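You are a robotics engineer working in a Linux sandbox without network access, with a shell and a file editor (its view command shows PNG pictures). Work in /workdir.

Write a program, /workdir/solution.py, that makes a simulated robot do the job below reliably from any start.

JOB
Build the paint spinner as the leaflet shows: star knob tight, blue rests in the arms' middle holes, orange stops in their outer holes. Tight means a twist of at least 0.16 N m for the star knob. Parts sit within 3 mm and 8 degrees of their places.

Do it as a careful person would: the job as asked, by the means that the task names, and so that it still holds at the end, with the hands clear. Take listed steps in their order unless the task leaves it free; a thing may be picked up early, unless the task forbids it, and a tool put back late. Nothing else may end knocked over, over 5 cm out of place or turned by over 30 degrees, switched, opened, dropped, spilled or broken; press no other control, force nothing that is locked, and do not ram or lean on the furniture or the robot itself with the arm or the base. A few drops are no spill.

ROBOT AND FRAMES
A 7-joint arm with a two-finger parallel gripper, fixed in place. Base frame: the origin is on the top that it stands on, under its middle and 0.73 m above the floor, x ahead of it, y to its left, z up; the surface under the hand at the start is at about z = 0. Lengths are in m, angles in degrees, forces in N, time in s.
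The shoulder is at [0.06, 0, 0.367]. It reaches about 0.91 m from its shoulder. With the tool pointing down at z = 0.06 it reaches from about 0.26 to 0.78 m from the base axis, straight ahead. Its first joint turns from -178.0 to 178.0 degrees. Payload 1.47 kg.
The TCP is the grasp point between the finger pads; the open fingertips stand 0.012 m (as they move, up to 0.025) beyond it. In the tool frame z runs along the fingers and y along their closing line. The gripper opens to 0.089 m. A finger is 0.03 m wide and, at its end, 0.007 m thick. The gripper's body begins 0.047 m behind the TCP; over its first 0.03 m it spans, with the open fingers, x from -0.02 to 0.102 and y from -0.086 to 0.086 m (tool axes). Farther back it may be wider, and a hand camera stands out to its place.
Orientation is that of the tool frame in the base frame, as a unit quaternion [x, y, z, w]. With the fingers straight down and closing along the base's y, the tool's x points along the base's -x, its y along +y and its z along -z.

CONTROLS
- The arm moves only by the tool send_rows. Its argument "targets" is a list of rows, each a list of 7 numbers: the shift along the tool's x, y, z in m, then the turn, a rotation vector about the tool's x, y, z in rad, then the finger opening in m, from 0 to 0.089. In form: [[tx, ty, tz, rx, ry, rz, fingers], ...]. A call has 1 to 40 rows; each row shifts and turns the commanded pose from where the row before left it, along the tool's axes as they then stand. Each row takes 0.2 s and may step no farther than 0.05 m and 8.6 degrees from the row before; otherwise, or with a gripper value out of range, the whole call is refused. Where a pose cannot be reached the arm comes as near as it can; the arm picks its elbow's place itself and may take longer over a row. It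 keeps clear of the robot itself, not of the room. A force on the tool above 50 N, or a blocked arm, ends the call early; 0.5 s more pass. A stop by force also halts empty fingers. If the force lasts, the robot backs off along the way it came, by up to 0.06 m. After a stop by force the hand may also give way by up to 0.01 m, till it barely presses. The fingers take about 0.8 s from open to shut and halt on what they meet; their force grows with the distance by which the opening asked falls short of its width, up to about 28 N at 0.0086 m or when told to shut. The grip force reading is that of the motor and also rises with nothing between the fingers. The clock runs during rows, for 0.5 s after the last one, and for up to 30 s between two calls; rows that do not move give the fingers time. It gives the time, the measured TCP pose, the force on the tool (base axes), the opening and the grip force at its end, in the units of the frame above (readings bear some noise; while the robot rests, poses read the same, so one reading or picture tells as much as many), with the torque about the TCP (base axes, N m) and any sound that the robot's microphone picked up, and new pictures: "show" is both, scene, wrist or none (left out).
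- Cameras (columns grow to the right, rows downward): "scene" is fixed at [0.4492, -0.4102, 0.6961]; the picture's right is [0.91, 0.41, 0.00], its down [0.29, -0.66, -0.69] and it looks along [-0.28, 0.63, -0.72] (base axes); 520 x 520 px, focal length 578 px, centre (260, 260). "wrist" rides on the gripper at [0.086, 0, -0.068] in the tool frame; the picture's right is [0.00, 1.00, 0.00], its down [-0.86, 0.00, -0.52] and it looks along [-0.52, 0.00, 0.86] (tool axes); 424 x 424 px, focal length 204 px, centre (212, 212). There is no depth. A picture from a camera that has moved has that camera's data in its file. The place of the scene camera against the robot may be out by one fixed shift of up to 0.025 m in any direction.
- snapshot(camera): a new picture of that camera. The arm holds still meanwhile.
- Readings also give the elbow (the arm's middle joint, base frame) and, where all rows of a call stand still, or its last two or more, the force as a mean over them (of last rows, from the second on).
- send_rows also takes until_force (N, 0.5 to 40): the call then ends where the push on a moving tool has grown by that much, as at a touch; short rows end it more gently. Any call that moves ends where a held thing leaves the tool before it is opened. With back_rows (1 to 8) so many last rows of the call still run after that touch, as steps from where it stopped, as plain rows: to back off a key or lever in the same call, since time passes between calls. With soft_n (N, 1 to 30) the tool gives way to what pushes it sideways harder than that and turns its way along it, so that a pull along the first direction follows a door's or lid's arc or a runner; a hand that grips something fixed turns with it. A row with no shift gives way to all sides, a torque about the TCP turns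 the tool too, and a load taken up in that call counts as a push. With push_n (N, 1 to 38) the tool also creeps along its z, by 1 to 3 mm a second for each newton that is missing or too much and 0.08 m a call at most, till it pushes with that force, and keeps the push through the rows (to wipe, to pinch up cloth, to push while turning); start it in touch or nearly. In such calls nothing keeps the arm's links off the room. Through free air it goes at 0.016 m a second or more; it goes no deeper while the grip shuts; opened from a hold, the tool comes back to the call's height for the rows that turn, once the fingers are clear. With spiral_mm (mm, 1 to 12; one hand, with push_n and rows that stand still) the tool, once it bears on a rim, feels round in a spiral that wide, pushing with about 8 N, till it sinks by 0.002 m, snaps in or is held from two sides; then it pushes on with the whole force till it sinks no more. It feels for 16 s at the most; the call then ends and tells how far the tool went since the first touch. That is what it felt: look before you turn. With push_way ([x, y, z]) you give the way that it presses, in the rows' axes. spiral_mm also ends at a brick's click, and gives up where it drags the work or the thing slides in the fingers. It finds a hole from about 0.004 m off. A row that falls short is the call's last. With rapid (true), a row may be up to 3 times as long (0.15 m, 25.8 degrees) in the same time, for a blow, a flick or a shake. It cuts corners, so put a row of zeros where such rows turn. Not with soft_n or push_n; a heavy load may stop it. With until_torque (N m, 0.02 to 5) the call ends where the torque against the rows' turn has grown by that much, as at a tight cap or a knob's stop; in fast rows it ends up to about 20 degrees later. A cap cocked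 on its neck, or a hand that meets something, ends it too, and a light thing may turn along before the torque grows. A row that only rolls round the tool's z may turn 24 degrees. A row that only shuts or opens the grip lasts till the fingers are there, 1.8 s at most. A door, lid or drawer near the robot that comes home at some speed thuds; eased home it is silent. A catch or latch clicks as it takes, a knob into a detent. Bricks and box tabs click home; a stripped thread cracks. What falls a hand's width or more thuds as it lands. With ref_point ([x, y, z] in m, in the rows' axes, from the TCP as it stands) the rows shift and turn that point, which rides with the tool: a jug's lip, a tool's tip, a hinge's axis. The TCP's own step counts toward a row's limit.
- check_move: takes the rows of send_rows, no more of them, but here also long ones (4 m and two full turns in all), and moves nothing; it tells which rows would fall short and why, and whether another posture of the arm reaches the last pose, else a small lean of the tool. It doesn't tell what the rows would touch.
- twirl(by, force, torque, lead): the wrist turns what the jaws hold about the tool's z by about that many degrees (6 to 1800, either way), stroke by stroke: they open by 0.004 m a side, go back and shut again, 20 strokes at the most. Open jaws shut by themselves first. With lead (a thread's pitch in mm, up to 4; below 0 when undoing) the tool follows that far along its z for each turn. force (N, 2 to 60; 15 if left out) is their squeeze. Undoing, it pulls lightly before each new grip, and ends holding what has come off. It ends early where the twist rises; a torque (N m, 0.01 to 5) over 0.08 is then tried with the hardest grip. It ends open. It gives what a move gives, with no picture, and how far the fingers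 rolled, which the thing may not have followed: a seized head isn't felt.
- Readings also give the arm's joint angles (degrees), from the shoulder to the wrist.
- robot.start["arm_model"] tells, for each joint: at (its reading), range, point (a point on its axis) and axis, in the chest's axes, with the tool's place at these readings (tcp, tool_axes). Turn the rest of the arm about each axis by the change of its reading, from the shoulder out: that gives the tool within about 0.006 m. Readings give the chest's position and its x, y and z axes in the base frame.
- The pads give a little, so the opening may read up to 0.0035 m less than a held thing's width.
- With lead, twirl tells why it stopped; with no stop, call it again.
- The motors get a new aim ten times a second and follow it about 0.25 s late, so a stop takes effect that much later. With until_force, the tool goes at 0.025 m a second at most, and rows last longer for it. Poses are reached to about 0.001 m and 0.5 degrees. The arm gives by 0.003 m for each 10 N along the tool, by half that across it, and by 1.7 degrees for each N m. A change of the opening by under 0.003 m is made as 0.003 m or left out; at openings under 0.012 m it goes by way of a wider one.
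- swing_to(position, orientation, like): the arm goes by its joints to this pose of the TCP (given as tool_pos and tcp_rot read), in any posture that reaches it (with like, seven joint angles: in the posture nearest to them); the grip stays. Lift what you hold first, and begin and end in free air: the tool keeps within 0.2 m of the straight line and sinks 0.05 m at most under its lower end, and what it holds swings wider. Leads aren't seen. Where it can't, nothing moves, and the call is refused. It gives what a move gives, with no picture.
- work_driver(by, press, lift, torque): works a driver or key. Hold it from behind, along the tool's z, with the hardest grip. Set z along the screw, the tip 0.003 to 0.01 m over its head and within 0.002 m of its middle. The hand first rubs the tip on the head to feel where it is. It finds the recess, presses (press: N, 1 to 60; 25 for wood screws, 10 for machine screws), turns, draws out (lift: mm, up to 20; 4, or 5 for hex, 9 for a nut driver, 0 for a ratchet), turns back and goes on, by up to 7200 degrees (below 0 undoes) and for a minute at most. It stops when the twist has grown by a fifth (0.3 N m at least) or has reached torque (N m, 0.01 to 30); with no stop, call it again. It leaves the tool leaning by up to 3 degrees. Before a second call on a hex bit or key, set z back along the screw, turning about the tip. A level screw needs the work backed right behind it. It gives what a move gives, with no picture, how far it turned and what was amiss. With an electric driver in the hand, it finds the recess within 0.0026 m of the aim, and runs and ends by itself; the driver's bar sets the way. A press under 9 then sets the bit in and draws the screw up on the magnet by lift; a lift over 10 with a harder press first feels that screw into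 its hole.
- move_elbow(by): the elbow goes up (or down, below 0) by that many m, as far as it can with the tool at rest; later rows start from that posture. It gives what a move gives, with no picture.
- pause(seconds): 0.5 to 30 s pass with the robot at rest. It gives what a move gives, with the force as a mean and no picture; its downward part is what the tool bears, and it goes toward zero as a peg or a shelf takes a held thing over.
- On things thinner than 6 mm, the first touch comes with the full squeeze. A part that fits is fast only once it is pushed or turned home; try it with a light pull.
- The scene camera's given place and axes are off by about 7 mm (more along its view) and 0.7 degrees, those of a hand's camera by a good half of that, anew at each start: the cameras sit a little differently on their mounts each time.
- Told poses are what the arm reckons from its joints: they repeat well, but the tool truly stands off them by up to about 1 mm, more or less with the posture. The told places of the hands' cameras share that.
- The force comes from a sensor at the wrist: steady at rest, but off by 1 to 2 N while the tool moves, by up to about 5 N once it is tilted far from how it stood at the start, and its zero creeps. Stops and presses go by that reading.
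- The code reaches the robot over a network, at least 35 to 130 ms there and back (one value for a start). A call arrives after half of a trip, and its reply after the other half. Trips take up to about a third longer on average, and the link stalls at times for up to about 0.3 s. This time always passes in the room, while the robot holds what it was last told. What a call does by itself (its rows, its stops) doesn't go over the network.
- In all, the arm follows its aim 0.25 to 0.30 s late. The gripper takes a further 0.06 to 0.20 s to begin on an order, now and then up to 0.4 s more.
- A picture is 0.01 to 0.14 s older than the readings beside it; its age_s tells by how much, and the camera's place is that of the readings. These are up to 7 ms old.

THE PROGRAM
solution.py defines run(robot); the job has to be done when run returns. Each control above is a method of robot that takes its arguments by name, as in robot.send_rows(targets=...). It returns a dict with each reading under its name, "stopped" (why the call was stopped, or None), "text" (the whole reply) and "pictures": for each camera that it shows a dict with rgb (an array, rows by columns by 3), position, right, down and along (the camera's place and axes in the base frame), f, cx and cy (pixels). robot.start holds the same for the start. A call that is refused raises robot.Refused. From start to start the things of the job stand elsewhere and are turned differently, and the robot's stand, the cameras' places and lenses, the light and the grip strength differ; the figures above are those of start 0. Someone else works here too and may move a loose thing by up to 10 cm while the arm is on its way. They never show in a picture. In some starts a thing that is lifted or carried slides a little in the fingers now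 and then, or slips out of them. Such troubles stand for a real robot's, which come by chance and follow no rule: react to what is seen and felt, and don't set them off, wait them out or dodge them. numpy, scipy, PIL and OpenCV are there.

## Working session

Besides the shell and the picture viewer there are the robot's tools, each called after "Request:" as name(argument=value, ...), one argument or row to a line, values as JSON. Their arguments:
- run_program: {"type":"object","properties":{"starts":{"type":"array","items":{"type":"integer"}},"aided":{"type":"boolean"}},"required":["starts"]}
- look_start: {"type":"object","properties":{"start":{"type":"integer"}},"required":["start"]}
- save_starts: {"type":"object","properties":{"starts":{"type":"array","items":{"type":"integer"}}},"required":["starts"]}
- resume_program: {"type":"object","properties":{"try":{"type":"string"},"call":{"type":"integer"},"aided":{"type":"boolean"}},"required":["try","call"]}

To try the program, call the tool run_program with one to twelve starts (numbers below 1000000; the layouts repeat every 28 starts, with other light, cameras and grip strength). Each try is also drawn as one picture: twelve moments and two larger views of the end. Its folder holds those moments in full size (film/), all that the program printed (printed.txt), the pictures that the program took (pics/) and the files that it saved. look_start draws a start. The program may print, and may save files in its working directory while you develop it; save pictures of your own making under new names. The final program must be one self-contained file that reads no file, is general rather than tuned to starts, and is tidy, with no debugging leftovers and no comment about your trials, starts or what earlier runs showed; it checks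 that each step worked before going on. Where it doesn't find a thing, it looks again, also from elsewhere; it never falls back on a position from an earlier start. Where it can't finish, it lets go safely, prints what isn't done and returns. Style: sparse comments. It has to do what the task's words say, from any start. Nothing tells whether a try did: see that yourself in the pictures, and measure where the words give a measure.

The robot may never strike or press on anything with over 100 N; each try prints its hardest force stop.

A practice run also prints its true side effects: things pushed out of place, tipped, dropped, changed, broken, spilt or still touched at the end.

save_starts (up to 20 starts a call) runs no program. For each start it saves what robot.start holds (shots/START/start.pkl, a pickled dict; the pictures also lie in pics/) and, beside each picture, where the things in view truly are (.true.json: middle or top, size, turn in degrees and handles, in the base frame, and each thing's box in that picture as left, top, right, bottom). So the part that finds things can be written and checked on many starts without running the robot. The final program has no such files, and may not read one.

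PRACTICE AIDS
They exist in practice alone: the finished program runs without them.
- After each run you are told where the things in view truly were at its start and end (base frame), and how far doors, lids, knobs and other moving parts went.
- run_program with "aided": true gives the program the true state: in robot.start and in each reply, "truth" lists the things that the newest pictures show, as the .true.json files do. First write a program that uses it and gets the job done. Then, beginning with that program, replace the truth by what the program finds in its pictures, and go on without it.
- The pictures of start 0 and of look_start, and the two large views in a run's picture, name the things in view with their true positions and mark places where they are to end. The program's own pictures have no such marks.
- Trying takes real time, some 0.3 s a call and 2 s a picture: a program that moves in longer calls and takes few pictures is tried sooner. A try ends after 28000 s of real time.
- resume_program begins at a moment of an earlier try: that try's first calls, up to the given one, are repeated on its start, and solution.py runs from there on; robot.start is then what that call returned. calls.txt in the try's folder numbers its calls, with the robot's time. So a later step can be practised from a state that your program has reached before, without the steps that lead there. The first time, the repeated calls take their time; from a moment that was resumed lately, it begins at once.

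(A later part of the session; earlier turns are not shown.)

```bash
cd /workdir; sed -n 300,590p src/h_build.py
```

```text
                    if self.arm.miss(shifted(tool, Z * access.rise)) < 0.009:
                        return i[0]
                    continue
            self.arm.go(shifted(self.arm.T, Z * 0.04))
            self.measure_spinner()
        raise Trouble(f"no way to bring the {self.held.shape.name} to its seat")

    def height_over(self, seat):
        return ((self.arm.T @ self.grip)[2, 3] - seat[2, 3])

    def lower(self, seat, offset):
        """Lowers the held part onto a seat; tells whether it got there."""
        shape, arm = self.held.shape, self.arm
        tool, entry = shifted(seat, offset) @ inverse(self.grip), entry_of(shape) - SEAT[shape]
        self.retreat = shifted(tool, Z * (entry + 0.025))
        above = shifted(tool, Z * (entry + (0.007 if shape in PEG_HOLE else 0.004)))
        if arm.feel(above, 0.004, 4):
            return False
        arm.settle(above, 0.0003)
        if shape is KNOB:
            if arm.feel(tool, 0.001, 3) and entry - 0.003 < self.height_over(seat) < entry + 0.002:
                arm.send([[0, 0, 0, 0, 0, 0, arm.order]] * 5, push_n=8, spiral_mm=2, push_way=(-arm.T[2, :3]).tolist())
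            return 0.003 < self.height_over(seat) < entry - 0.003
        if shape in PEG_HOLE:
            arm.feel(shifted(tool, -Z * 0.001), 0.0015, 2.5)
            return self.height_over(seat) < 0.0032
        touched = arm.feel(shifted(tool, Z * (entry - 0.016)), 0.0015, 3)
        if touched and self.height_over(seat) > entry - 0.005:
            return False
        for turn in rad([0, 0, 2, -4, 6, -8, 10, -12]):
            if touched:
                arm.robot.pause(seconds=0.5)
                give = np.clip(np.array(arm.reply["contact_force"]) * (1, 1, 0) * 2e-4, -0.001, 0.001)
                about = pose(seat[:3, 3], Z * turn * (shape is ARM)) @ pose(-seat[:3, 3])
                arm.line(shifted(about @ arm.T, give + Z * 0.002))
            touched = arm.feel(shifted(arm.T, -Z * max(0, self.height_over(seat) - 0.004)), 0.003, 4) \
                or arm.feel(shifted(arm.T, -Z * (self.height_over(seat) + 0.001)), 0.0015, 3)
            if self.height_over(seat) < 0.003:
                return True
        return False

    def tighten(self):
        for _ in range(6):
            stopped = self.arm.twirl(720, torque=0.25)
            if stopped and "no room" not in stopped:
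                return "rose to the torque" in stopped
        return False

    def unscrew(self):
        self.tight = False
        for _ in range(6):
            if "come off" in self.arm.twirl(-720, force=28):
                return self.arm.fingers(0)
        raise Trouble("the star knob does not come off")

    def find_on_seat(self, thing, seat, views, turns=(0,)):
        """Measures how high a part sits over its seat; None if it is not there at all."""
        shape, blockers = thing.shape, self.blockers(thing)
        rises = np.arange(0, entry_of(shape) - SEAT[shape] + 0.003, 0.0045 if shape is ARM else 0.003)
        rise, turn = grid(rises, rad(range(0, 60, 12) if shape is KNOB else turns))
        starts = nudged(shape, seat, np.outer(rise, np.eye(6)[2]) + np.outer(turn, np.eye(6)[5]))
        poses = refine(shape, starts, views, blockers, stiffness((0.0008, 0.0008, 0.0015), (0.02, 0.02, 0.1)), (4, 3, 2, 2))
        scores, merits = judge(shape, poses, views, blockers)
        best = np.argmax(np.where(merits > merits.max() - 40, scores - 0.05 * (rise > 0), -1))
        if scores[best] > 0.28:
            thing.T = poses[best]
            return thing.T[2, 3] - seat[2, 3]
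        return None

    def seat_of(self, thing, base):
        """Where a part that was let go over its base belongs, as the base now stands."""
        shape = thing.shape
        if shape in PEG_HOLE:
            return min(holes_in(base, shape), key=lambda T: norm(T[:3, 3] - thing.middle))
        T = levelled(shape, thing.T)
        return shifted(T, self.foot.T[:3, 3] + Z * SEAT[shape] + shape.middle - carry(T, shape.middle[None])[0])

    def sits(self, thing, base, views):
        height = self.find_on_seat(thing, self.seat_of(thing, base), views)
        return height is not None and abs(height) < SEATED

    def mount_part(self, thing):
        shape = thing.shape
        self.fetch(thing)
        for along, across in ((0, 0), (0, 0), (1, 0), (-1, 0), (0, 1), (0, -1)):
            i = self.hover()
            seats, bases, _ = self.seats(shape)
            side = unit(self.arm.T[:3, 1] * (1, 1, 0))
            if self.lower(seats[i], 0.0018 * (along * np.cross(side, Z) + across * side)):
                break
            self.back_off()
        else:
            raise Trouble(f"the {shape.name} does not go in")
        if shape is KNOB:
            self.tight = self.tighten()
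        self.release(entry_of(shape) + 0.02 - SEAT[shape])
        if shape is KNOB and not self.tight:
            raise Moved("the star knob does not come tight")
        views = [self.view()] if shape in PEG_HOLE else []
        if not (views and self.follow_spinner(views, 0.0015) and self.sits(thing, bases[i], views)):
            if not self.sits(thing, bases[i], self.measure_spinner(thing)):
                raise Moved(f"the {shape.name} does not sit in its place")
        thing.base = bases[i]

    def spinner_gaps(self, centres, yaws):
        """The room that the finished spinner, and the hand over it, would have with each centre and turn."""
        spoke = np.r_[balls((0.03, 0, 0.066), (0.112, 0, 0.066), 0.017, 5), [[0.11, 0, 0.105, 0.02], [0.1, 0, 0.15, 0.03]]]
        ring = carry_balls(SPINS[::2], np.array([[0.09, 0, 0.19, 0.03]])).reshape(-1, 4)
        outline = np.r_[carry_balls(SPINS[::6], spoke).reshape(-1, 4), ring]
        return clearance(carry_balls(pose(centres, np.outer(yaws, Z)), outline), STAND + self.leaflet + self.cloths, 0.04)

    def sites(self):
        """Shifts of the foot, each with its best turn of the cross, best first."""
        here, rotor = self.foot.T[:3, 3] * (1, 1, 0), self.mounted(ARM) or self.mounted(HUB)
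        far, way = np.c_[[0, 0], grid(np.r_[np.arange(0.016, 0.05, 0.0075), np.arange(0.06, 0.17, 0.015)], rad(np.arange(0, 360, 15)))]
        shifts = far[:, None] * heading(way)
        loose = [thing for thing in self.things if thing is not self.foot and not thing.base]
        path = np.array([balls(here + Z * 0.005, here + shift + Z * 0.005, FOOT.radius, 6) for shift in shifts])
        gaps = np.array([clearance(path, [solid]) for solid in solids_of(loose) + self.cloths + self.leaflet + STAND[1:2]])
        squeeze = (np.minimum(0.008, gaps[:, :1]) - gaps).max(0)
        effort = 4 + 20 * far + 300 * np.maximum(squeeze, 0) + 6 * (norm(here + shifts - self.foot.home[:3, 3]) > 0.048)
        effort = np.where(squeeze > 0.006, np.inf, effort * (far > 0))

        yaws = np.array([bearing_of(rotor[0].T[:3, 0])]) if rotor else rad(np.arange(0, 90, 5))
        centres, turns = np.repeat(here + shifts, len(yaws), 0), np.tile(yaws, len(shifts))
        gaps = self.spinner_gaps(centres, turns)
        cost = 40 * ramp(gaps, 0.004, -0.02) + 9 * ramp(gaps, 0.018, 0.002) ** 2 + ramp(gaps, 0.04, 0)
        tips = centres[:, None] + HOLES[2] * heading(turns[:, None] + np.arange(4) * np.pi / 2)
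        cost += 8 * ramp(norm(tips - SHOULDER).min(1), 0.24, 0.1) ** 2 + 10 * ramp(norm(tips - SHOULDER).max(1), 0.68, 0.78)
        for thing in loose:
            if thing.sure and thing.shape in (KNOB, REST, STOP):
                cost += 4 * ramp(norm((tips - thing.middle)[..., :2]).min(1), 0.07, 0.02) ** 2
        cost = cost.reshape(len(shifts), len(yaws)) + effort[:, None]
        return [(shifts[i], yaws[cost[i].argmin()]) for i in np.argsort(cost.min(1))]

    def make_room(self):
        """Slides the foot if the arms would not have room where it stands."""
        for _ in range(3):
            if self.sites()[0][0].any():
                self.measure_spinner()
            for shift, self.cross in self.sites():
                if not shift.any():
                    return
                if self.slide_foot(shift):
                    break

    def slide_foot(self, shift):
        """Drags the foot by its spindle; tells whether there was a grip for that."""
        foot = self.foot
        top = max([0.04] + [SEAT[thing.shape] + thing.shape.height for thing in self.mounted(BEARING, HUB, ARM)])
        width, band = (WIDTH[KNOB], (0.086, 0.095)) if self.mounted(KNOB) else (WIDTH[FOOT], (top, STUD_TOP))
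        grips, costs = round_holds(width, band, (band[0] + 0.008, band[1] - 0.005), bearing_of(shift) + rad([45, 90, 135, -45, -90, -135]))
        costs = costs + 3 * np.abs(grips[:, 0, :3] @ unit(shift))
        grips, solids = grips @ pose(-foot.T[:3, 3]) @ foot.T, self.room(foot, *self.mounted())
        riders = solids_of(self.mounted(), *self.mounted(KNOB)) + foot.solids[:2]
        ends = [Access(width, shifted(foot.T, by)[None], grips, solids + [solid.moved(pose(by)) for solid in riders],
                       STUD_TOP + 0.02 - band[0]) for by in (0 * shift, shift)]
        if cheapest(costs, *ends) is None:
            return False
        self.grasp(foot, ends[0], lambda: cheapest(costs, *ends))
        start = self.arm.T
        bearing_weight = {"push_n": 13, "push_way": start[2, :3].tolist()}
        self.arm.send([[0, 0, 0, 0, 0, 0, 0]] * 4, **bearing_weight)
        self.arm.feel(shifted(self.arm.T, shift), 0.002, 35, **bearing_weight)
        self.arm.fingers(width + 0.018)
        self.move(foot, shifted(foot.T, (self.arm.T - start)[:3, 3] * (1, 1, 0)))
        self.leave(ends[0].rise)
        self.retreat = None
        self.measure_spinner()
        return True

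    def back_off(self):
        """Leaves a tight place straight upward."""
        if self.retreat is not None and self.retreat[2, 3] > self.arm.T[2, 3]:
            self.arm.line(shifted(self.arm.T, Z * (self.retreat[2, 3] - self.arm.T[2, 3])), 0.008)
        self.retreat = None

    def recover(self):
        """Ends with the hand empty and in free air."""
        self.back_off()
        self.arm.note(self.robot.pause(seconds=1))
        if self.holding():
            self.put_down(self.resting_places(self.held))

    def next_part(self, shape):
        loose = [thing for thing in self.all(shape) if not thing.base]
        if not loose:
            raise Moved(f"a {shape.name} is missing")

        def rank(thing):
            wrong_way = shape is ARM and (thing.T[2, 2] < 0) != self.notch_down()
            return (thing.tries + 2.5 * wrong_way + 0.5 * (not thing.sure) - 6 * self.on_spinner(thing),
                    round(thing.T[2, 2], 1), -norm(thing.middle - self.foot.middle))

        return min(loose, key=rank)

    def inspect(self):
        """Looks the spinner over from all sides to see what is on it."""
        views = self.measure_spinner()
        views += self.look_round(self.foot, 2, 0.24, views)
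        self.follow_spinner(views, 0.0015)
        if self.mounted(KNOB):
            self.count_pegs(views)
        else:
            self.check_spindle(views)

    def count_pegs(self, views):
        for shape, arm in itertools.product(PEG_HOLE, self.mounted(ARM)):
            for T in holes_in(arm, shape):
                peg = Thing(shape, T)
                there = [thing for thing in self.all(shape) if norm(thing.middle - peg.middle) < 0.012]
                self.things = [thing for thing in self.things if thing not in there]
                if self.sits(peg, arm, views):
                    peg.base, there = arm, [peg]
                elif self.bears_out(peg, T, views, 0.25) is not None:
                    there = [thing for thing in there if not thing.base]
                self.things += there

    def check_spindle(self, views):
        """Sees whether the part that is due has got onto the spindle, and whether it sits."""
        shape = self.due()
        seats, bases, _ = self.seats(shape)
        part = Thing(shape, seats[0])
        self.things = [thing for thing in self.things
                       if thing.base or thing.shape is not shape or norm((thing.middle - part.middle)[:2]) > 0.012]
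        turns = {HUB: range(0, 90, 15), ARM: range(-60, 61, 6) if self.mounted(ARM) else range(0, 180, 6)}.get(shape, [0])
        height = self.find_on_seat(part, part.T, views, turns)
        if height is not None:
            part.base = bases[0] if abs(height) < SEATED and (shape is not KNOB or self.tight) else None
            self.things.append(part)

    def take_stock(self):
        """Looks the table over, and finds all that is not where it was known to be."""
        if not self.surveys:
            self.arm.line(shifted(self.arm.T, Z * max(0, 0.37 - self.arm.T[2, 3])))
        views = self.survey()
        if self.calibrated:
            self.forget_moved(views)
            self.inspect()
        else:
            self.learn_room(views)
        self.find_things(STOCK, views)
        self.stocked = True

    def step(self):
        """Does the next thing that is due; tells whether the job is done."""
        if not self.stocked:
            self.take_stock()
        shape = self.due()
        if shape is None:
            self.inspect()
            return self.due() is None
        if shape is not KNOB:
            self.make_room()
        thing = self.next_part(shape)
        thing.tries += 1
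        self.mount_part(thing)
        return False

    def build(self):
        troubles = 0
        while troubles < 30:
            try:
                if self.held or self.retreat is not None:
                    self.recover()
                if self.step():
                    break
            except (Trouble, self.robot.Refused) as trouble:
                print(f"Trying again: {trouble}")
                self.stocked &= not isinstance(trouble, Moved)
                troubles += 1
        self.finish()

    def finish(self):
        try:
            self.recover()
        except (Trouble, self.robot.Refused):
            self.arm.feel(shifted(self.arm.T, -Z * self.arm.T[2, 3]), 0.003, 3)
            self.arm.fingers(self.arm.opening + 0.01)
        self.arm.line(shifted(self.arm.T, Z * max(0, 0.25 - self.arm.T[2, 3])))
        missing = [f"{STOCK[shape] - len(self.mounted(shape))} {shape.name}" for shape in ORDER
                   if len(self.mounted(shape)) < STOCK[shape]]
        print(f"Not mounted: {', '.join(missing)}." if missing else "The paint spinner is built.")


def run(robot):
    Builder(robot).build()
```

```bash
cd /workdir; cat src/a_geometry.py src/c_shapes.py
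```

```text
"""Builds the paint spinner: bearing, hub, two arms, star knob, four rests, four stops.

Lengths are in metres, poses are 4x4 matrices in the base frame. A part's own z is its
axis and points up once it is mounted; its origin lies in its underside.
"""
import heapq
import itertools

import cv2
import numpy as np
from scipy.spatial import ConvexHull
from scipy.spatial.transform import Rotation

X, Y, Z = np.eye(3)
rad = np.radians


class Trouble(Exception):
    """A step did not work; it may be tried again."""


# ---------------------------------------------------------------- geometry

def norm(v):
    return np.linalg.norm(v, axis=-1)


def unit(v):
    return v / np.maximum(norm(v), 1e-12)[..., None]


def heading(angle):
    return np.stack([np.cos(angle), np.sin(angle), np.zeros_like(angle)], -1)


def bearing_of(v):
    return np.arctan2(v[..., 1], v[..., 0])


def wrap(angle, period=2 * np.pi):
    return (angle + period / 2) % period - period / 2


def grid(*axes):
    return np.array(list(itertools.product(*axes)), float).T


def pose(at=(0, 0, 0), turn=(0, 0, 0)):
    """Poses from positions and rotation vectors; leading axes broadcast."""
    at, turn = np.broadcast_arrays(np.asarray(at, float), np.asarray(turn, float))
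    out = np.zeros(at.shape[:-1] + (4, 4))
    out[..., :3, :3] = Rotation.from_rotvec(turn.reshape(-1, 3).copy()).as_matrix().reshape(at.shape + (3,))
    out[..., :3, 3] = at
    out[..., 3, 3] = 1
    return out


def spin(axis, angle):
    return pose(turn=np.asarray(angle, float)[..., None] * axis)


def inverse(T):
    return np.linalg.inv(T)


def carry(T, points):
    return points @ np.swapaxes(T[..., :3, :3], -1, -2) + T[..., None, :3, 3]


def turn_of(T):
    return Rotation.from_matrix(T[..., :3, :3]).as_rotvec()


def tilt_of(T):
    return np.arccos(np.clip(T[..., 2, 2], -1, 1))


def shifted(T, by):
    out = np.array(T)
    out[..., :3, 3] += by
    return out


class Solid:
    """A box, or a cylinder about its own z, given by its middle and half sizes."""

    def __init__(self, T, half, round=False):
        self.T, self.half, self.round = T, np.array(half, float), round

    def moved(self, T):
        return Solid(T @ self.T, self.half, self.round)

    def local(self, points):
        return (points - self.T[:3, 3]) @ self.T[:3, :3]

    def distance(self, points):
        p = self.local(points)
        if self.round:
            d = np.stack([np.hypot(p[..., 0], p[..., 1]) - self.half[0], np.abs(p[..., 2]) - self.half[2]], -1)
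        else:
            d = np.abs(p) - self.half
        return norm(np.maximum(d, 0)) + np.minimum(d.max(-1), 0)

    def hides(self, points, eye, grow=0.0):
        """Whether the solid stands between each point and the eye."""
        p, half = self.local(points), self.half + grow
        d = self.local(eye) - p + 1e-12
        a, b = (-half - p) / d, (half - p) / d
        near, far = np.minimum(a, b), np.maximum(a, b)
        if self.round:
            dd = d[..., 0] ** 2 + d[..., 1] ** 2
            mid = -(p[..., 0] * d[..., 0] + p[..., 1] * d[..., 1]) / dd
            chord = mid ** 2 - (p[..., 0] ** 2 + p[..., 1] ** 2 - half[0] ** 2) / dd
            span = np.sign(chord) * np.sqrt(np.abs(chord))
            near, far = np.maximum(near[..., 2], mid - span), np.minimum(far[..., 2], mid + span)
        else:
            near, far = near.max(-1), far.min(-1)
        return np.maximum(near, 0) < np.minimum(far, 1)


def box(low, high):
    low, high = np.array(low, float), np.array(high, float)
    return Solid(pose((low + high) / 2), (high - low) / 2)


def cylinder(radius, z0, z1, x=0.0, y=0.0):
    return Solid(pose((x, y, (z0 + z1) / 2)), (radius, radius, (z1 - z0) / 2), round=True)


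def balls(start, end, radius, count):
    return np.c_[np.linspace(start, end, count), np.broadcast_to(radius, count)]


def clearance(spheres, solids, horizon=0.05):
    """Least gap of each set of spheres (sets, n, 4) to the solids, as far as the horizon."""
    gap = np.full(len(spheres), horizon)
    if spheres.size:
        middle = spheres[..., :3].mean(1)
        size = (norm(spheres[..., :3] - middle[:, None]) + spheres[..., 3]).max(1)
        for solid in solids:
            near = solid.distance(middle) - size < gap
            if near.any():
                gap[near] = np.minimum(gap[near], (solid.distance(spheres[near, :, :3]) - spheres[near, :, 3]).min(1))
    return gap


def carry_balls(T, spheres):
    points = carry(T, spheres[:, :3])
    return np.concatenate([points, np.broadcast_to(spheres[:, 3:], points.shape[:-1] + (1,))], -1)


# ---------------------------------------------------------------- the things' shapes

def circle(sides):
    return heading(np.arange(sides) * 2 * np.pi / sides)[:, :2] / np.cos(np.pi / sides) ** 0.7


def rectangle(a, b):
    return np.array([(a, b), (-a, b), (-a, -b), (a, -b)])


def loft(outline, profile, T=np.eye(4), spacing=0.003):
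    """Edge samples of an outline that is scaled and raised by each (scale, z) of the profile.

    A sample holds its point, the stretch of edge it stands for, and the normals of the two faces there.
    """
    rings = np.array([np.c_[outline * scale, np.full(len(outline), z)] for scale, z in profile])
    beside = np.roll(rings, -1, 1)
    faces = unit(np.cross(beside[1:] - rings[:-1], rings[1:] - beside[:-1]))
    widening, rise = np.diff(profile, axis=0).T
    faces[rise == 0] = -np.sign(widening[rise == 0, None, None]) * Z
    edges = np.concatenate([np.stack([rings[1:-1], beside[1:-1], faces[:-1], faces[1:]], 2),
                            np.stack([rings[:-1], rings[1:], np.roll(faces, 1, 1), faces], 2)])
    samples = []
    for start, end, one, other in edges.reshape(-1, 4, 3):
        count = max(1, round(norm(end - start) / spacing))
        if one @ other < 0.9999:
            samples += [(start + (end - start) * (i + 0.5) / count, (end - start) / count, one, other)
                        for i in range(count)]
    samples = np.array(samples) @ T[:3, :3].T
    samples[:, 0] += T[:3, 3]
    return samples


def prism(outline, z0, z1, **options):
    return loft(outline, [(0, z0), (1, z0), (1, z1), (0, z1)], **options)


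def mouth(radius, z, way, x=0.0):
    """The rim of a hole that opens upward (way 1) or downward (way -1)."""
    rim = loft(circle(16), [(radius * 1.1, z), (radius, z), (radius, z - way * 1e-5)][::way], pose((x, 0, 0)))
    return rim[norm(rim[:, 1]) > 1e-4]


class Shape:
    """A kind of thing: its colour, its edges for the pictures, and its solids for hiding and collisions."""

    def __init__(self, name, colour, solids, *edges, turns=0):
        self.name, self.colour, self.solids, self.turns = name, colour, solids, turns
        self.points, self.stretch, self.one, self.other = np.concatenate(edges).transpose(1, 0, 2)
        self.sharp = (self.one * self.other).sum(1) < np.cos(rad(28))
        self.height = self.points[:, 2].max()
        self.radius = norm(self.points[:, :2]).max()
        self.middle = Z * self.height / 2
        self.balls = np.array([[*solid.T[:3, 3], np.hypot(solid.half[0], solid.half[2])] for solid in solids[:2]])


def make_hub():
    post = np.r_[[(0.0143, 0.0143)], 0.0275 * heading(rad(np.linspace(31.3, 58.7, 4)))[:, :2]]
    quarters = [spin(Z, k * np.pi / 2) for k in range(4)]
    body = prism(circle(48) * 0.0275, 0, 0.022)
    body = body[(body[:, 0, 2] < 0.0219) | (np.abs(body[:, 0, :2]).min(1) < 0.0143)]
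    posts = np.concatenate([prism(post, 0.022, 0.031, T=T) for T in quarters])
    posts = posts[(posts[:, 0, 2] > 0.0221) | (norm(posts[:, 0, :2]) < 0.027)]
    solids = [cylinder(0.0275, 0, 0.022)] + [box((0.0143, 0.0143, 0.021), (0.0205, 0.0205, 0.031)).moved(T) for T in quarters]
    return Shape("hub", "metal", solids, body, posts, mouth(0.0063, 0.022, 1), mouth(0.0063, 0, -1), turns=4)


def make_arm():
    """With its notch up."""
    side = np.array([(0.125, 0), (0.125, 0.014), (0.0145, 0.014), (0.0145, 0.007)])
    side = np.r_[side, side[::-1] * (-1, 1)]
    body = prism(side, -0.014, 0.014, T=spin(X, np.pi / 2), spacing=0.005)
    holes = [mouth(0.0041, z, way, sign * x) for x in HOLES for sign in (1, -1) for z, way in ((0.014, 1), (0, -1))]
    solids = [box((-0.125, -0.014, 0), (0.125, 0.014, 0.007)), box((0.0145, -0.014, 0), (0.125, 0.014, 0.014)),
              box((-0.125, -0.014, 0), (-0.0145, 0.014, 0.014))]
    return Shape("arm", "wood", solids, body, mouth(0.0063, 0.007, 1), mouth(0.0063, 0, -1), *holes, turns=2)


def make_knob():
    angle = np.arange(48) * np.pi / 24
    star = heading(angle)[:, :2] * (0.0155 + 0.0034 * ((1 + np.cos(6 * angle)) / 2) ** 1.3)[:, None]
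    return Shape("star knob", "dark", [cylinder(0.0105, 0, 0.012), cylinder(0.0163, 0.0125, 0.0243)],
                 loft(circle(24), [(0, 0), (0.0105, 0), (0.0105, 0.0115), (0.012, 0.0115)]), mouth(0.004, 0, -1),
                 loft(star, [(0.8, 0.0115), (1, 0.0133), (1, 0.0217), (0.85, 0.0243), (0, 0.0243)]), turns=6)


def make_peg(name, colour, solids, top):
    profile = [(0, 0), (0.003, 0), (0.004, 0.001), (0.004, PIN), (top[0][0], PIN), *top, (0, top[-1][1])]
    return Shape(name, colour, [cylinder(0.004, 0, PIN + 0.001), *solids], loft(circle(24), profile))


HOLES, PIN = (0.05, 0.08, 0.11), 0.012
FOOT = Shape("foot", "dark", [cylinder(0.08, 0, 0.01), cylinder(0.0195, 0, 0.026), cylinder(0.006, 0, 0.073),
                              cylinder(0.004, 0, 0.086)],
             loft(circle(64), [(0, 0), (0.08, 0), (0.08, 0.01), (0, 0.01)]),
             loft(circle(24), [(0.03, 0.01), (0.0215, 0.01), (0.019, 0.026), (0.006, 0.026), (0.006, 0.072),
                               (0.004, 0.074), (0.004, 0.085), (0.003, 0.086), (0, 0.086)]))
BEARING = Shape("bearing", "metal", [cylinder(0.017, 0, 0.01)],
                prism(circle(36) * 0.017, 0, 0.01), mouth(0.0062, 0.01, 1), mouth(0.0062, 0, -1))
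HUB, ARM, KNOB = make_hub(), make_arm(), make_knob()
ARM.balls = balls((-0.112, 0, 0.007), (0.112, 0, 0.007), 0.016, 13)
REST = make_peg("blue rest", "blue", [cylinder(0.011, PIN, 0.0253), cylinder(0.007, PIN, 0.029), cylinder(0.003, PIN, 0.034)],
                [(0.011, 0.0253), (0.003, 0.034)])
STOP = make_peg("orange stop", "orange", [cylinder(0.008, PIN, 0.048)], [(0.0079, 0.047), (0.0068, 0.048)])
PARTS_BOARD = Shape("parts board", "green", [box((-0.14, -0.095, 0), (0.14, 0.095, 0.008))],
                    prism(rectangle(0.14, 0.095), 0, 0.008, spacing=0.008), turns=2)
PEG_BOARD = Shape("peg board", "board", [box((-0.103, -0.055, 0), (0.103, 0.055, 0.008)),
                                         box((-0.088, -0.04, 0), (0.088, 0.04, 0.022))],
                  prism(rectangle(0.103, 0.055), 0, 0.008, spacing=0.008),
                  prism(rectangle(0.088, 0.04), 0.008, 0.022, spacing=0.008), turns=2)
GROUNDED = (FOOT, PARTS_BOARD, PEG_BOARD)
STUD_TOP = 0.086
SEAT = {BEARING: 0.026, HUB: 0.036, ARM: 0.058, KNOB: 0.073, REST: 0.06, STOP: 0.06}  # the underside's height, mounted
```

```bash
cd /workdir; cat src/b_robot.py src/f_bench.py
```

```text
# ---------------------------------------------------------------- the robot's own shape

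JOINT_POINTS = np.array([[0.06, 0, 0.367], [0.06, 0, 0.367], [0.06, 0, 0.66], [0.1125, 0, 0.66],
                         [0.035, 0, 1.0025], [0.035, 0, 1.0025], [-0.041, 0, 1.0995]])
JOINT_AXES = (2, 1, 2, 1, 2, 1, 2)
JOINT_LOW = rad([-170, -112, -170, 30, -170, -90, -168])
JOINT_HIGH = rad([170, 114, 170, 179.5, 170, 125, 168])
FLANGE_TO_TCP = pose((0, 0, 0.1498), Z * np.pi)
SHOULDER = JOINT_POINTS[0] * (1, 1, 0)
LINKS = {2: balls((0, 0, -0.1), (0.045, 0, 0), 0.062, 3),
         4: np.r_[balls((0, 0, -0.27), (0, 0, -0.07), 0.052, 5), [[0, 0, 0, 0.058]]],
         6: balls((0, 0, -0.11), (0, 0, 0), 0.042, 4)}
PLATE = box((-0.132, -0.13, 0.064), (0.149, 0.222, 0.101))
STAND = [PLATE, cylinder(0.135, 0, 0.07), cylinder(0.064, 0.1, 0.42, x=0.06), cylinder(0.03, 0.1, 1.2, -0.092, 0.17)]
TABLE = box((-2, -2, -1), (2, 2, 0))
CAMERA = pose((0.0865, 0, -0.0678), Y * rad(-31.1)) @ spin(Z, np.pi / 2)
OPEN = 0.088


def fingertip(opening):
    """How far the fingertips stand beyond the TCP; they swing forward as they close."""
    return np.sqrt(0.055 ** 2 - (opening / 2 - 0.009) ** 2) - 0.030


def finger_balls(opening):
    tip, parts = fingertip(opening), []
    for side in (-1, 1):
        for back, radius in ((0.0015, 0.0015), (0.0035, 0.0035), (0.011, 0.004), (0.021, 0.006), (0.033, 0.007)):
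            y, x = side * (opening / 2 + max(radius, 0.003)), 0.0155 - radius
            parts.append(balls((-x, y, tip - back), (x, y, tip - back), radius, 4 if back < 0.02 else 3))
    return np.concatenate(parts)


def hand_balls(opening):
    tip = fingertip(opening)
    parts = [balls((0, 0, -0.125), (0, 0, -0.1), (0.045, 0.036), 2),
             balls((-0.042, 0, -0.125), (-0.042, 0, -0.105), 0.02, 2),
             balls((0.05, 0, -0.125), (0.07, 0, -0.1), 0.012, 2), [[0.09, 0, -0.077, 0.025]]]
    for side in (-1, 1):
        parts += [balls((0, side * 0.029, -0.105), (0, side * 0.029, -0.072), (0.03, 0.026), 2),
                  balls((0, side * (opening / 2 + 0.012), tip - 0.046), (0, side * (opening / 2 + 0.027), tip - 0.064),
                        (0.012, 0.015), 2),
                  [[0, side * (opening / 4 + 0.042), tip - 0.085, 0.013]]]
    return np.concatenate(parts)


def hand_solids(opening):
    tip, solids = fingertip(opening), [box((-0.024, -0.056, -0.15), (0.024, 0.056, -0.047))]
    for side in (-1, 1):
        for wide, thick, ahead, behind in ((0.0155, 0.008, 0, 0.02), (0.0155, 0.014, 0.012, 0.042), (0.014, 0.04, 0.04, 0.08)):
            low, high = sorted((side * opening / 2, side * (opening / 2 + thick)))
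            solids.append(box((-wide, low, tip - behind), (wide, high, tip - ahead)))
    return solids


def link_frames(q):
    """Frames of the seven links for postures (n, 7)."""
    frames, T = [], np.eye(4)
    cos, sin = np.cos(q), np.sin(q)
    for i, axis in enumerate(JOINT_AXES):
        step = np.tile(np.eye(4), (len(q), 1, 1))
        a, b = (0, 1) if axis == 2 else (2, 0)
        step[:, a, a] = step[:, b, b] = cos[:, i]
        step[:, b, a], step[:, a, b] = sin[:, i], -sin[:, i]
        step[:, :3, 3] = JOINT_POINTS[i] - (JOINT_POINTS[i - 1] if i else 0)
        T = T @ step
        frames.append(T)
    return frames


def tool_pose(q):
    return link_frames(q)[-1] @ FLANGE_TO_TCP


def link_balls(q):
    frames = link_frames(q)
    return np.concatenate([carry_balls(frames[i], spheres) for i, spheres in LINKS.items()], 1)


def postures(goals, seed=None):
    """Elbow-up postures for tool poses (n, 4, 4), and whether each is reached."""
    if seed is None:
        swing = bearing_of(goals[:, :3, 3] - 0.25 * goals[:, :3, 2] - SHOULDER)
        q = np.tile([0, 0.2, 0, 2.3, 0, 0.7, 0], (len(goals), 1))
        q[:, 0] = swing
        q[:, 6] = wrap(swing - bearing_of(goals[:, :3, 1]) - np.pi / 2)
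    else:
        q = np.array(np.broadcast_to(seed, (len(goals), 7)))
    rounds = 30 if seed is None else 12
    for k in range(rounds):
        frames = link_frames(q)
        T = frames[-1] @ FLANGE_TO_TCP
        miss = np.c_[goals[:, :3, 3] - T[:, :3, 3], 0.3 * turn_of(goals @ np.swapaxes(T, 1, 2))]
        axes = np.stack([f[:, :3, a] for f, a in zip(frames, JOINT_AXES)], 1)
        levers = T[:, None, :3, 3] - np.stack([f[:, :3, 3] for f in frames], 1)
        Jt = np.concatenate([np.cross(axes, levers), 0.3 * axes], 2)
        J = np.swapaxes(Jt, 1, 2)
        pull = -q * (0, 0, 0.5, 0, 0.15, 0, 0) * (seed is None and k < rounds - 5)
        rest = miss[..., None] - J @ pull[..., None]
        step = pull + (Jt @ np.linalg.solve(J @ Jt + 1e-4 * np.eye(6), rest))[..., 0]
        q += step * np.minimum(1, 0.4 / (np.abs(step).max(1, keepdims=True) + 1e-9))
        if seed is None:
            q[:, 6] = wrap(q[:, 6])
        q[:, :6] = np.clip(q[:, :6], JOINT_LOW[:6], JOINT_HIGH[:6])
    return q, (norm(miss) < 5e-4) & (np.abs(q[:, 6]) < JOINT_HIGH[6])


def strain(q):
    """A cost that grows toward the joints' ends and with a twisted elbow or wrist."""
    near = np.maximum(0, 1 - np.minimum(q - JOINT_LOW, JOINT_HIGH - q) / rad([20, 20, 20, 6, 20, 20, 45]))
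    return (near ** 2).sum(-1) + 0.4 * q[..., 2] ** 2 + 0.15 * q[..., 4] ** 2 + 0.03 * q[..., 6] ** 2


def pointing_down(at, azimuth, lean=0.0):
    """Tool poses with the camera toward the azimuth; a positive lean lifts the camera's side."""
    return pose(at, np.asarray(azimuth, float)[..., None] * Z) @ spin(X, np.pi) @ spin(Y, lean)


# ---------------------------------------------------------------- moving

class Arm:
    """Moves the robot; `room` is a function that lists the solids to keep clear of."""

    def __init__(self, robot, room):
        self.robot, self.room = robot, room
        self.order = OPEN
        self.load = np.zeros((0, 4))
        self.note(robot.start)

    def note(self, reply):
        self.reply = reply
        self.T = pose(reply["tool_pos"], Rotation.from_quat(reply["tcp_rot"]).as_rotvec())
        self.q = rad(reply["joint angles"])
        self.opening = reply["width"]
        return reply

    def rows_to(self, goal, start=None, stride=0.045):
        start = self.T if start is None else start
        shift, turn = goal[:3, 3] - start[:3, 3], turn_of(inverse(start) @ goal)
        count = int(max(1, np.ceil(norm(shift) / stride), np.ceil(norm(turn) / rad(8))))
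        return [[*((start @ pose(turn=turn * i / count))[:3, :3].T @ shift / count).tolist(),
                 *(turn / count).tolist(), self.order] for i in range(count)]

    def send(self, rows, **options):
        return self.note(self.robot.send_rows(targets=rows, **options))

    def line(self, goal, stride=0.045, **options):
        """A straight move; returns why it stopped early, or None."""
        return self.send(self.rows_to(goal, stride=stride)[:40], **options)["stopped"]

    def miss(self, goal):
        return norm(goal[:3, 3] - self.T[:3, 3]) + 0.03 * norm(turn_of(inverse(self.T) @ goal))

    def rows_through(self, goals):
        return [row for start, goal in zip([self.T, *goals], goals) for row in self.rows_to(goal, start)][:40]

    def can_follow(self, goals):
        return "would fall short" not in self.robot.check_move(targets=self.rows_through(goals))["text"]

    def fingers(self, opening):
        self.order = float(np.clip(opening, 0, OPEN))
        self.send([[0, 0, 0, 0, 0, 0, self.order]])

    def gaps(self, q, opening=None, load=None, solids=None):
        """Least gap of arm, hand and load to the room, for each posture."""
        opening = self.opening if opening is None else opening
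        solids = STAND + [TABLE] + (self.room() if solids is None else solids)
        hand = np.concatenate([finger_balls(opening), hand_balls(opening), self.load if load is None else load])
        return np.minimum(clearance(carry_balls(tool_pose(q), hand), solids), clearance(link_balls(q)[:, 3:], solids))

    def free_way(self, a, b, margin):
        count = int(np.abs(b - a).max() / rad(2.5)) + 2
        gaps = self.gaps(np.linspace(a, b, count))
        ramp = np.linspace(0, 0.003 * count, count)
        return np.all(gaps >= np.minimum(margin, np.minimum(gaps[0] + ramp, gaps[-1] + ramp[::-1])) - 0.002)

    def route(self, goal, margin):
        """The shortest chain of clear joint moves from the present posture to the goal."""
        nodes = [self.q, goal]
        for q in (self.q, goal):
            T = tool_pose(q[None])[0]
            inward = unit((SHOULDER - T[:3, 3]) * (1, 1, 0))
            ways = np.array([Z * 0.05, Z * 0.12, Z * 0.22, Z * 0.12 + inward * 0.1, -T[:3, 2] * 0.08])
            above, reached = postures(shifted(np.tile(T, (len(ways), 1, 1)), ways), q)
            nodes += list(above[reached]) + [np.r_[q[0], rad([-18, 0, 125, 0, 74]), q[6]]]
        queue, done = [(0.0, [0])], set()
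        while queue:
            cost, path = heapq.heappop(queue)
            if path[-1] in done or (len(path) > 1 and not self.free_way(nodes[path[-2]], nodes[path[-1]], margin)):
                continue
            if path[-1] == 1:
                return [nodes[i] for i in path[1:]]
            done.add(path[-1])
            for i in set(range(len(nodes))) - done:
                heapq.heappush(queue, (cost + 0.5 + norm(nodes[i] - nodes[path[-1]]), path + [i]))
        return None

    def travel(self, goal):
        """Goes to a posture through free air; tells whether there was a way."""
        route = self.route(goal, 0.025) or self.route(goal, 0.012)
        legs = zip([self.q] + route, route) if route else []
        for q in [q for a, b in legs for q in np.linspace(a, b, int(abs(b - a)[0] / rad(100)) + 2)[1:]]:
            T = tool_pose(q[None])[0]
            try:
                self.note(self.robot.swing_to(position=T[:3, 3].tolist(), like=np.degrees(q).tolist(),
                                              orientation=Rotation.from_matrix(T[:3, :3]).as_quat().tolist()))
            except self.robot.Refused:
                return False
            if self.reply["stopped"] or self.miss(T) > 0.01:
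                raise Trouble(f"the arm stopped on its way: {self.reply['stopped']}")
        return bool(route)

    def go(self, goal, stride=0.03):
        """A short straight move through free air that must arrive."""
        for _ in range(2):
            stopped = self.line(goal, stride)
            if stopped:
                raise Trouble(f"the arm stopped on its way: {stopped}")
            if self.miss(goal) < 0.008:
                return
        raise Trouble("the arm fell short")

    def settle(self, goal, within):
        for _ in range(4):
            if norm(goal[:3, 3] - self.T[:3, 3]) > within:
                self.go(goal)

    def twirl(self, by, **options):
        """Starts with the last joint off its middle, so that the strokes keep away from its ends."""
        self.line(self.T @ spin(Z, np.sign(by) * rad(45) - self.q[6]))
        reply = self.note(self.robot.twirl(by=by, lead=np.sign(by) * 1.25, **options))
        self.order = min(self.opening, OPEN)
        return reply["stopped"] or ""

    def feel(self, goal, stride, force, **options):
        """A slow straight move that ends at a touch; tells whether it touched."""
        for _ in range(int(norm(goal[:3, 3] - self.T[:3, 3]) / (36 * stride))):
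            part = shifted(self.T, unit(goal[:3, 3] - self.T[:3, 3]) * 36 * stride)
            if self.line(part, stride, until_force=force, **options):
                return True
        return bool(self.line(goal, stride, until_force=force, **options))


# ---------------------------------------------------------------- keeping track of the table

STOCK = {FOOT: 1, PARTS_BOARD: 1, PEG_BOARD: 1, ARM: 2, HUB: 1, REST: 4, STOP: 4, KNOB: 1, BEARING: 1}
UNSEEN = [box((-2, -2, 0), (2, 2, 0.275))]  # the room that is kept for things not yet found
SMALL_THINGS = box((-2, -2, 0), (2, 2, 0.05))


class Moved(Trouble):
    """The table is no longer as it was last seen."""


class Bench:
    """What is known of the things on the table, and the looking that keeps it true."""

    def __init__(self, robot):
        self.robot, self.arm = robot, Arm(robot, self.room)
        self.lens, self.mount, self.balance = robot.start["pictures"]["wrist"], CAMERA.copy(), None
        self.things, self.refuted, self.leaflet, self.cloths = [], [], UNSEEN, []
        self.held, self.grip = None, np.eye(4)
        self.surveys, self.calibrated = 0, False

    def room(self, *but):
        return self.leaflet + self.cloths + solids_of(self.things, self.held, *but)

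    def blockers(self, *but):
        return STAND + self.leaflet + solids_of(self.things, *but)

    def all(self, shape):
        return [thing for thing in self.things if thing.shape is shape]

    def mounted(self, *shapes):
        return [thing for thing in self.things if thing.base and (thing.shape in shapes or not shapes)]

    @property
    def foot(self):
        if not self.all(FOOT):
            raise Moved("the foot is not to be seen")
        return self.all(FOOT)[0]

    def move(self, thing, T):
        """Notes a thing's new pose; what rides on it goes along."""
        for rider in self.things:
            if rider.base is thing:
                self.move(rider, T @ inverse(thing.T) @ rider.T)
        thing.T = T

    def shoot(self):
        if self.held:
            self.held.T = self.arm.T @ self.grip
        return self.robot.snapshot(camera="wrist")["pictures"]["wrist"], self.arm.T, self.arm.opening

    def view(self):
        return View(*self.shoot(), self.mount, self.balance)

    def look_at(self, thing, earlier=(), distance=0.17):
        """A view of a thing from another side than the earlier ones; None if there is no place to look from."""
        target, axis = thing.middle, thing.T[:3, 2]
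        probes = carry(thing.T, thing.shape.points[::len(thing.shape.points) // 24]) * (1, 1, 0) + Z * target[2] * 1.4
        turn, lean, u, v, far = grid(rad(np.arange(-160, 161, 40)), (0, -0.3, 0.35), (0, -0.45, 0.45), (-0.4, -0.05), (1, 1.3, 1.7))
        tools = pointing_down((0, 0, 0), bearing_of(target - SHOULDER) + turn, lean)
        cameras = tools @ self.mount
        rays = np.einsum("nij,nj->ni", cameras[:, :3, :3], unit(np.c_[u, v, np.ones_like(u)]))
        tools = shifted(tools, target - (distance * far)[:, None] * rays - cameras[:, :3, 3])
        slant = np.arccos(-rays[:, 2])
        cost = 3 * (far - 1) + np.abs(u) + 4 * np.abs(slant - rad(28))
        for view in earlier:
            cost += 6 * np.maximum(0, rad(48) - np.arccos(np.clip(rays @ unit(target - view.camera[:3, 3]), -1, 1)))
        if abs(axis[2]) < 0.9:
            cost += 3 * np.abs(rays @ axis)
        hand = np.concatenate([finger_balls(self.arm.opening), hand_balls(self.arm.opening), self.arm.load])
        clear = np.flatnonzero(clearance(carry_balls(tools, hand), STAND + [TABLE] + self.room()) > 0.022)
        order = clear[np.argsort(cost[clear])][:160]
        q, reached = postures(tools[order])
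        cost = np.where(reached & (self.arm.gaps(q) > 0.02), cost[order] + strain(q) + 0.3 * norm(q - self.arm.q), np.inf)
        best, blockers = np.argsort(cost)[:40], self.blockers(thing, self.held, *self.mounted())
        for i in best:
            sight = Sight(self.lens, tools[order[i]], self.arm.opening, self.mount)
            sight.hand += [solid.moved(sight.tool @ self.grip) for solid in self.held.shape.solids] if self.held else []
            cost[i] += 8 * (1 - sight.sees(probes, blockers).mean())
        for i in best[np.argsort(cost[best])][:6]:
            if np.isfinite(cost[i]) and self.arm.travel(q[i]):
                return self.view()
        return None

    def look_round(self, thing, count, distance, earlier=()):
        views = []
        for _ in range(count):
            views += filter(None, [self.look_at(thing, [*earlier, *views], distance)])
        return views

    def survey(self):
        """Pictures of the whole table from above; each survey takes them from other places."""
        reach, lean, shift = ((0.39, 20, 0), (0.33, 5, 15), (0.48, 25, -12))[self.surveys % 3]
        self.surveys += 1
        azimuths, shots = rad(np.arange(-105, 106, 30) + shift), []
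        for azimuth in azimuths[::-1] if self.arm.q[0] > 0 else azimuths:
            q, reached = postures(pointing_down(SHOULDER + reach * heading(azimuth) + Z * 0.35, azimuth, rad(lean))[None])
            if reached[0] and self.arm.gaps(q)[0] > 0.03 and self.arm.travel(q[0]):
                shots.append(self.shoot())
        if not shots:
            raise Trouble("no place to look at the table from")
        if self.balance is None:
            self.balance = grey_balance([picture for picture, _, _ in shots])
        return [View(*shot, self.mount, self.balance) for shot in shots]

    def learn_room(self, views):
        """Finds the leaflet and the large things, and with them how the camera sits."""
        while self.leaflet is UNSEEN:
            self.leaflet = find_leaflet(views, STAND) or (UNSEEN if self.surveys % 3 else [])
            views += self.survey() if self.leaflet is UNSEEN else []
        self.things = []
        self.find_things((*GROUNDED, ARM), views)
        self.learn_camera(views)

    def forget_moved(self, views):
        self.find_foot(Plan(views, STAND + self.leaflet))
        self.things = [thing for thing in self.things if thing.base or thing is self.foot or not self.gone(thing, views)]

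    def find_things(self, shapes, views):
        plan = Plan(views, STAND + self.leaflet)
        self.cloths = find_cloths(plan)
        for shape in shapes:
            missing = STOCK[shape] - len(self.all(shape))
            if missing > 0:
                self.things += discover(shape, plan, self.things, STAND + self.leaflet, missing, self.refuted)

    def gone(self, thing, views):
        views, blockers = clearest(views, thing.middle, STAND + self.leaflet), self.blockers(thing)
        T = refine(thing.shape, thing.T[None], views, blockers, stiffness(0.001, 0.01), (3, 2, 2))[0]
        if thing.sure and self.showing(thing, thing.T, views)[1].sum() < 40:
            return False
        return norm(T[:3, 3] - thing.T[:3, 3]) > 0.003 or agreement(thing.shape, T, views, blockers) < 0.35

    def learn_camera(self, survey):
        """Finds how the camera truly sits on the hand, from close views of the arms and the foot."""
        calibrate(self.mount, self.things, survey, STAND + self.leaflet, (8, 8, 6, 5, 4, 4, 3, 3, 2, 2))
        self.cloths.append(SMALL_THINGS)
        views = []
        for thing, count in [(arm, 3) for arm in self.all(ARM)] + [(self.foot, 2)]:
            own = self.look_round(thing, count, 0.2, views[-1:])
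            T, score = self.identify(thing, own) if own else (None, 0)
            thing.T, views = T if score > 0.35 else thing.T, views + own
        calibrate(self.mount, self.things, survey + views, STAND + self.leaflet, (4, 3, 3, 2, 2, 1.5, 1.5))
        self.leaflet, self.calibrated = find_leaflet(survey, STAND) or self.leaflet, True

    def identify(self, thing, views):
        """The best pose and its agreement, searched round the place where a thing is thought to be."""
        shape, found = thing.shape, []
        for offset in np.r_[[0 * Z], np.eye(3), -np.eye(3)] * 0.008:
            at = pose(thing.middle + offset, Z * bearing_of(thing.T[:3, 0]))
            found.append(identify(shape, at @ attitudes(shape) @ pose(-shape.middle), views, self.blockers(thing)))
            if found[-1][1] > 0.45:
                break
        return max(found, key=lambda entry: entry[1])

    def showing(self, thing, T, views):
        """For each view, the length of a thing's edges that it bears out, and the length that should show."""
        return np.array([Match(thing.shape, T[None], view, self.blockers(thing), 2).totals(1)[:, 0] for view in views]).T

    def bears_out(self, thing, T, views, least):
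        """Whether each view that shows enough of a thing agrees with the pose; None if none shows enough."""
        borne, due = self.showing(thing, T, views)
        return bool(np.all((borne > least * due)[due > 25])) if due.max() > 25 else None

    def locate(self, thing):
        """Measures a loose thing's pose from close by, and its neighbours' with it."""
        distance = 0.21 if thing.shape is ARM else 0.16
        views = self.look_round(thing, 1, distance)
        for enough in (0.5, 0.42, 0.34) if views else ():
            views += self.look_round(thing, 1, distance, views)
            T, score = self.identify(thing, views[-3:])
            if score > 0.3:
                thing.T = T
            if score > enough and self.bears_out(thing, T, views[-3:], 0.22) and (len(views) > 2 or abs(T[2, 2]) > 0.999):
                thing.sure = True
                return self.check_neighbours(thing, views[-3:])
            if score < 0.2:
                break
        self.things.remove(thing)
        self.refuted.append(thing)
        raise Moved(f"the {thing.shape.name} is not where it was")

    def check_neighbours(self, thing, views):
        for other in self.things:
            gap = min(solid.distance(thing.middle) for solid in other.solids)
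            if other is not thing and other.shape is not FOOT and not other.base and gap < 0.09:
                belief = stiffness(0.002, (0.003, 0.003, 0.02) if other.shape in GROUNDED else 0.03)
                T = refine(other.shape, other.T[None], views, self.blockers(other), belief, (4, 3, 2))[0]
                if self.bears_out(other, T, views, 0.25):
                    other.T = T

    def confirm(self, thing):
        """Checks with one more picture that a thing is still in its place."""
        view = self.view()
        belief = stiffness(0.0008, (0.004, 0.004, 0.01))
        T = refine(thing.shape, thing.T[None], [view], self.blockers(thing), belief, (3, 2, 2))[0]
        if self.bears_out(thing, T, [view], 0.2) is False or norm(T[:3, 3] - thing.T[:3, 3]) > 0.0025:
            raise Trouble(f"the {thing.shape.name} has shifted")
        self.move(thing, T)

    def find_foot(self, plan):
        for found in discover(FOOT, plan, [], STAND + self.leaflet, 1):
            self.move(self.foot, pose(found.T[:3, 3] - self.foot.T[:3, 3]) @ self.foot.T)
            self.follow_spinner(plan.views, 0.002)

    def follow_spinner(self, views, spread):
        """Fits the foot, and the rotor's turn and tilt, to fresh views; tells whether they bear it out."""
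        foot = self.foot
        start = pose(foot.T[:3, 3] * (1, 1, 0))
        T = refine(FOOT, start[None], views, self.blockers(foot), stiffness((spread, spread, 0.0007), 1e-3), (5, 4, 3, 2, 2))[0]
        if self.bears_out(foot, T, views[-1:], 0.15) is False:
            return False
        self.move(foot, pose(T[:3, 3] - foot.T[:3, 3]) @ foot.T)
        rotor = sorted(self.mounted(ARM) or self.mounted(HUB), key=lambda thing: -self.showing(thing, thing.T, views)[1].sum())
        return all([self.follow_rotor(thing, views, thing is rotor[0]) for thing in rotor][:1])

    def follow_rotor(self, thing, views, leads):
        """Fits the hub or an arm on the spindle; the one that leads takes the whole rotor along."""
        shape, belief = thing.shape, stiffness(0.0006, (0.025, 0.025, 0.1))
        start = shifted(thing.T, self.foot.T[:3, 3] + Z * SEAT[shape] + shape.middle - thing.middle)
        poses = refine(shape, start[None], views, self.blockers(thing), belief, (6, 4, 3, 2, 2))
        scores = judge(shape, poses, views, self.blockers(thing))[0]
        if leads and scores[0] < (0.45 if shape is ARM else 1):
            blockers = self.blockers(thing, *self.mounted(ARM, REST, STOP))
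            starts = nudged(shape, start, np.outer(rad(np.arange(-45, 46, 3 if shape is ARM else 10)), np.eye(6)[5]))
            turned = refine(shape, starts, views, blockers, belief, (6, 4, 3, 2, 2))
            turned_scores, turned_merits = judge(shape, turned, views, blockers)
            if turned_scores[turned_merits.argmax()] > scores[0] + 0.04:
                poses, scores = turned[[turned_merits.argmax()]], turned_scores[[turned_merits.argmax()]]
        if scores[0] < 0.25:
            return self.bears_out(thing, start, views, 0.25) is not False
        moving = self.mounted(HUB)[0] if leads else thing
        self.move(moving, poses[0] @ inverse(thing.T) @ moving.T)
        return True

    def measure_spinner(self, part=None):
        """Looks at the foot and what is on it from two sides; returns the views."""
        for distance in (0.2, 0.22, 0.3):
            views = self.look_round(part or self.foot, 2, distance)
            if not views:
                continue
            if self.follow_spinner(views, 0.003) and self.bears_out(self.foot, self.foot.T, views, 0.15):
                return views
            centre = self.foot.T[:2, 3]
            self.find_foot(Plan(views[-1:], STAND + self.leaflet, centre - 0.25, centre + 0.25))
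        raise Moved("the foot is not where it was")
```

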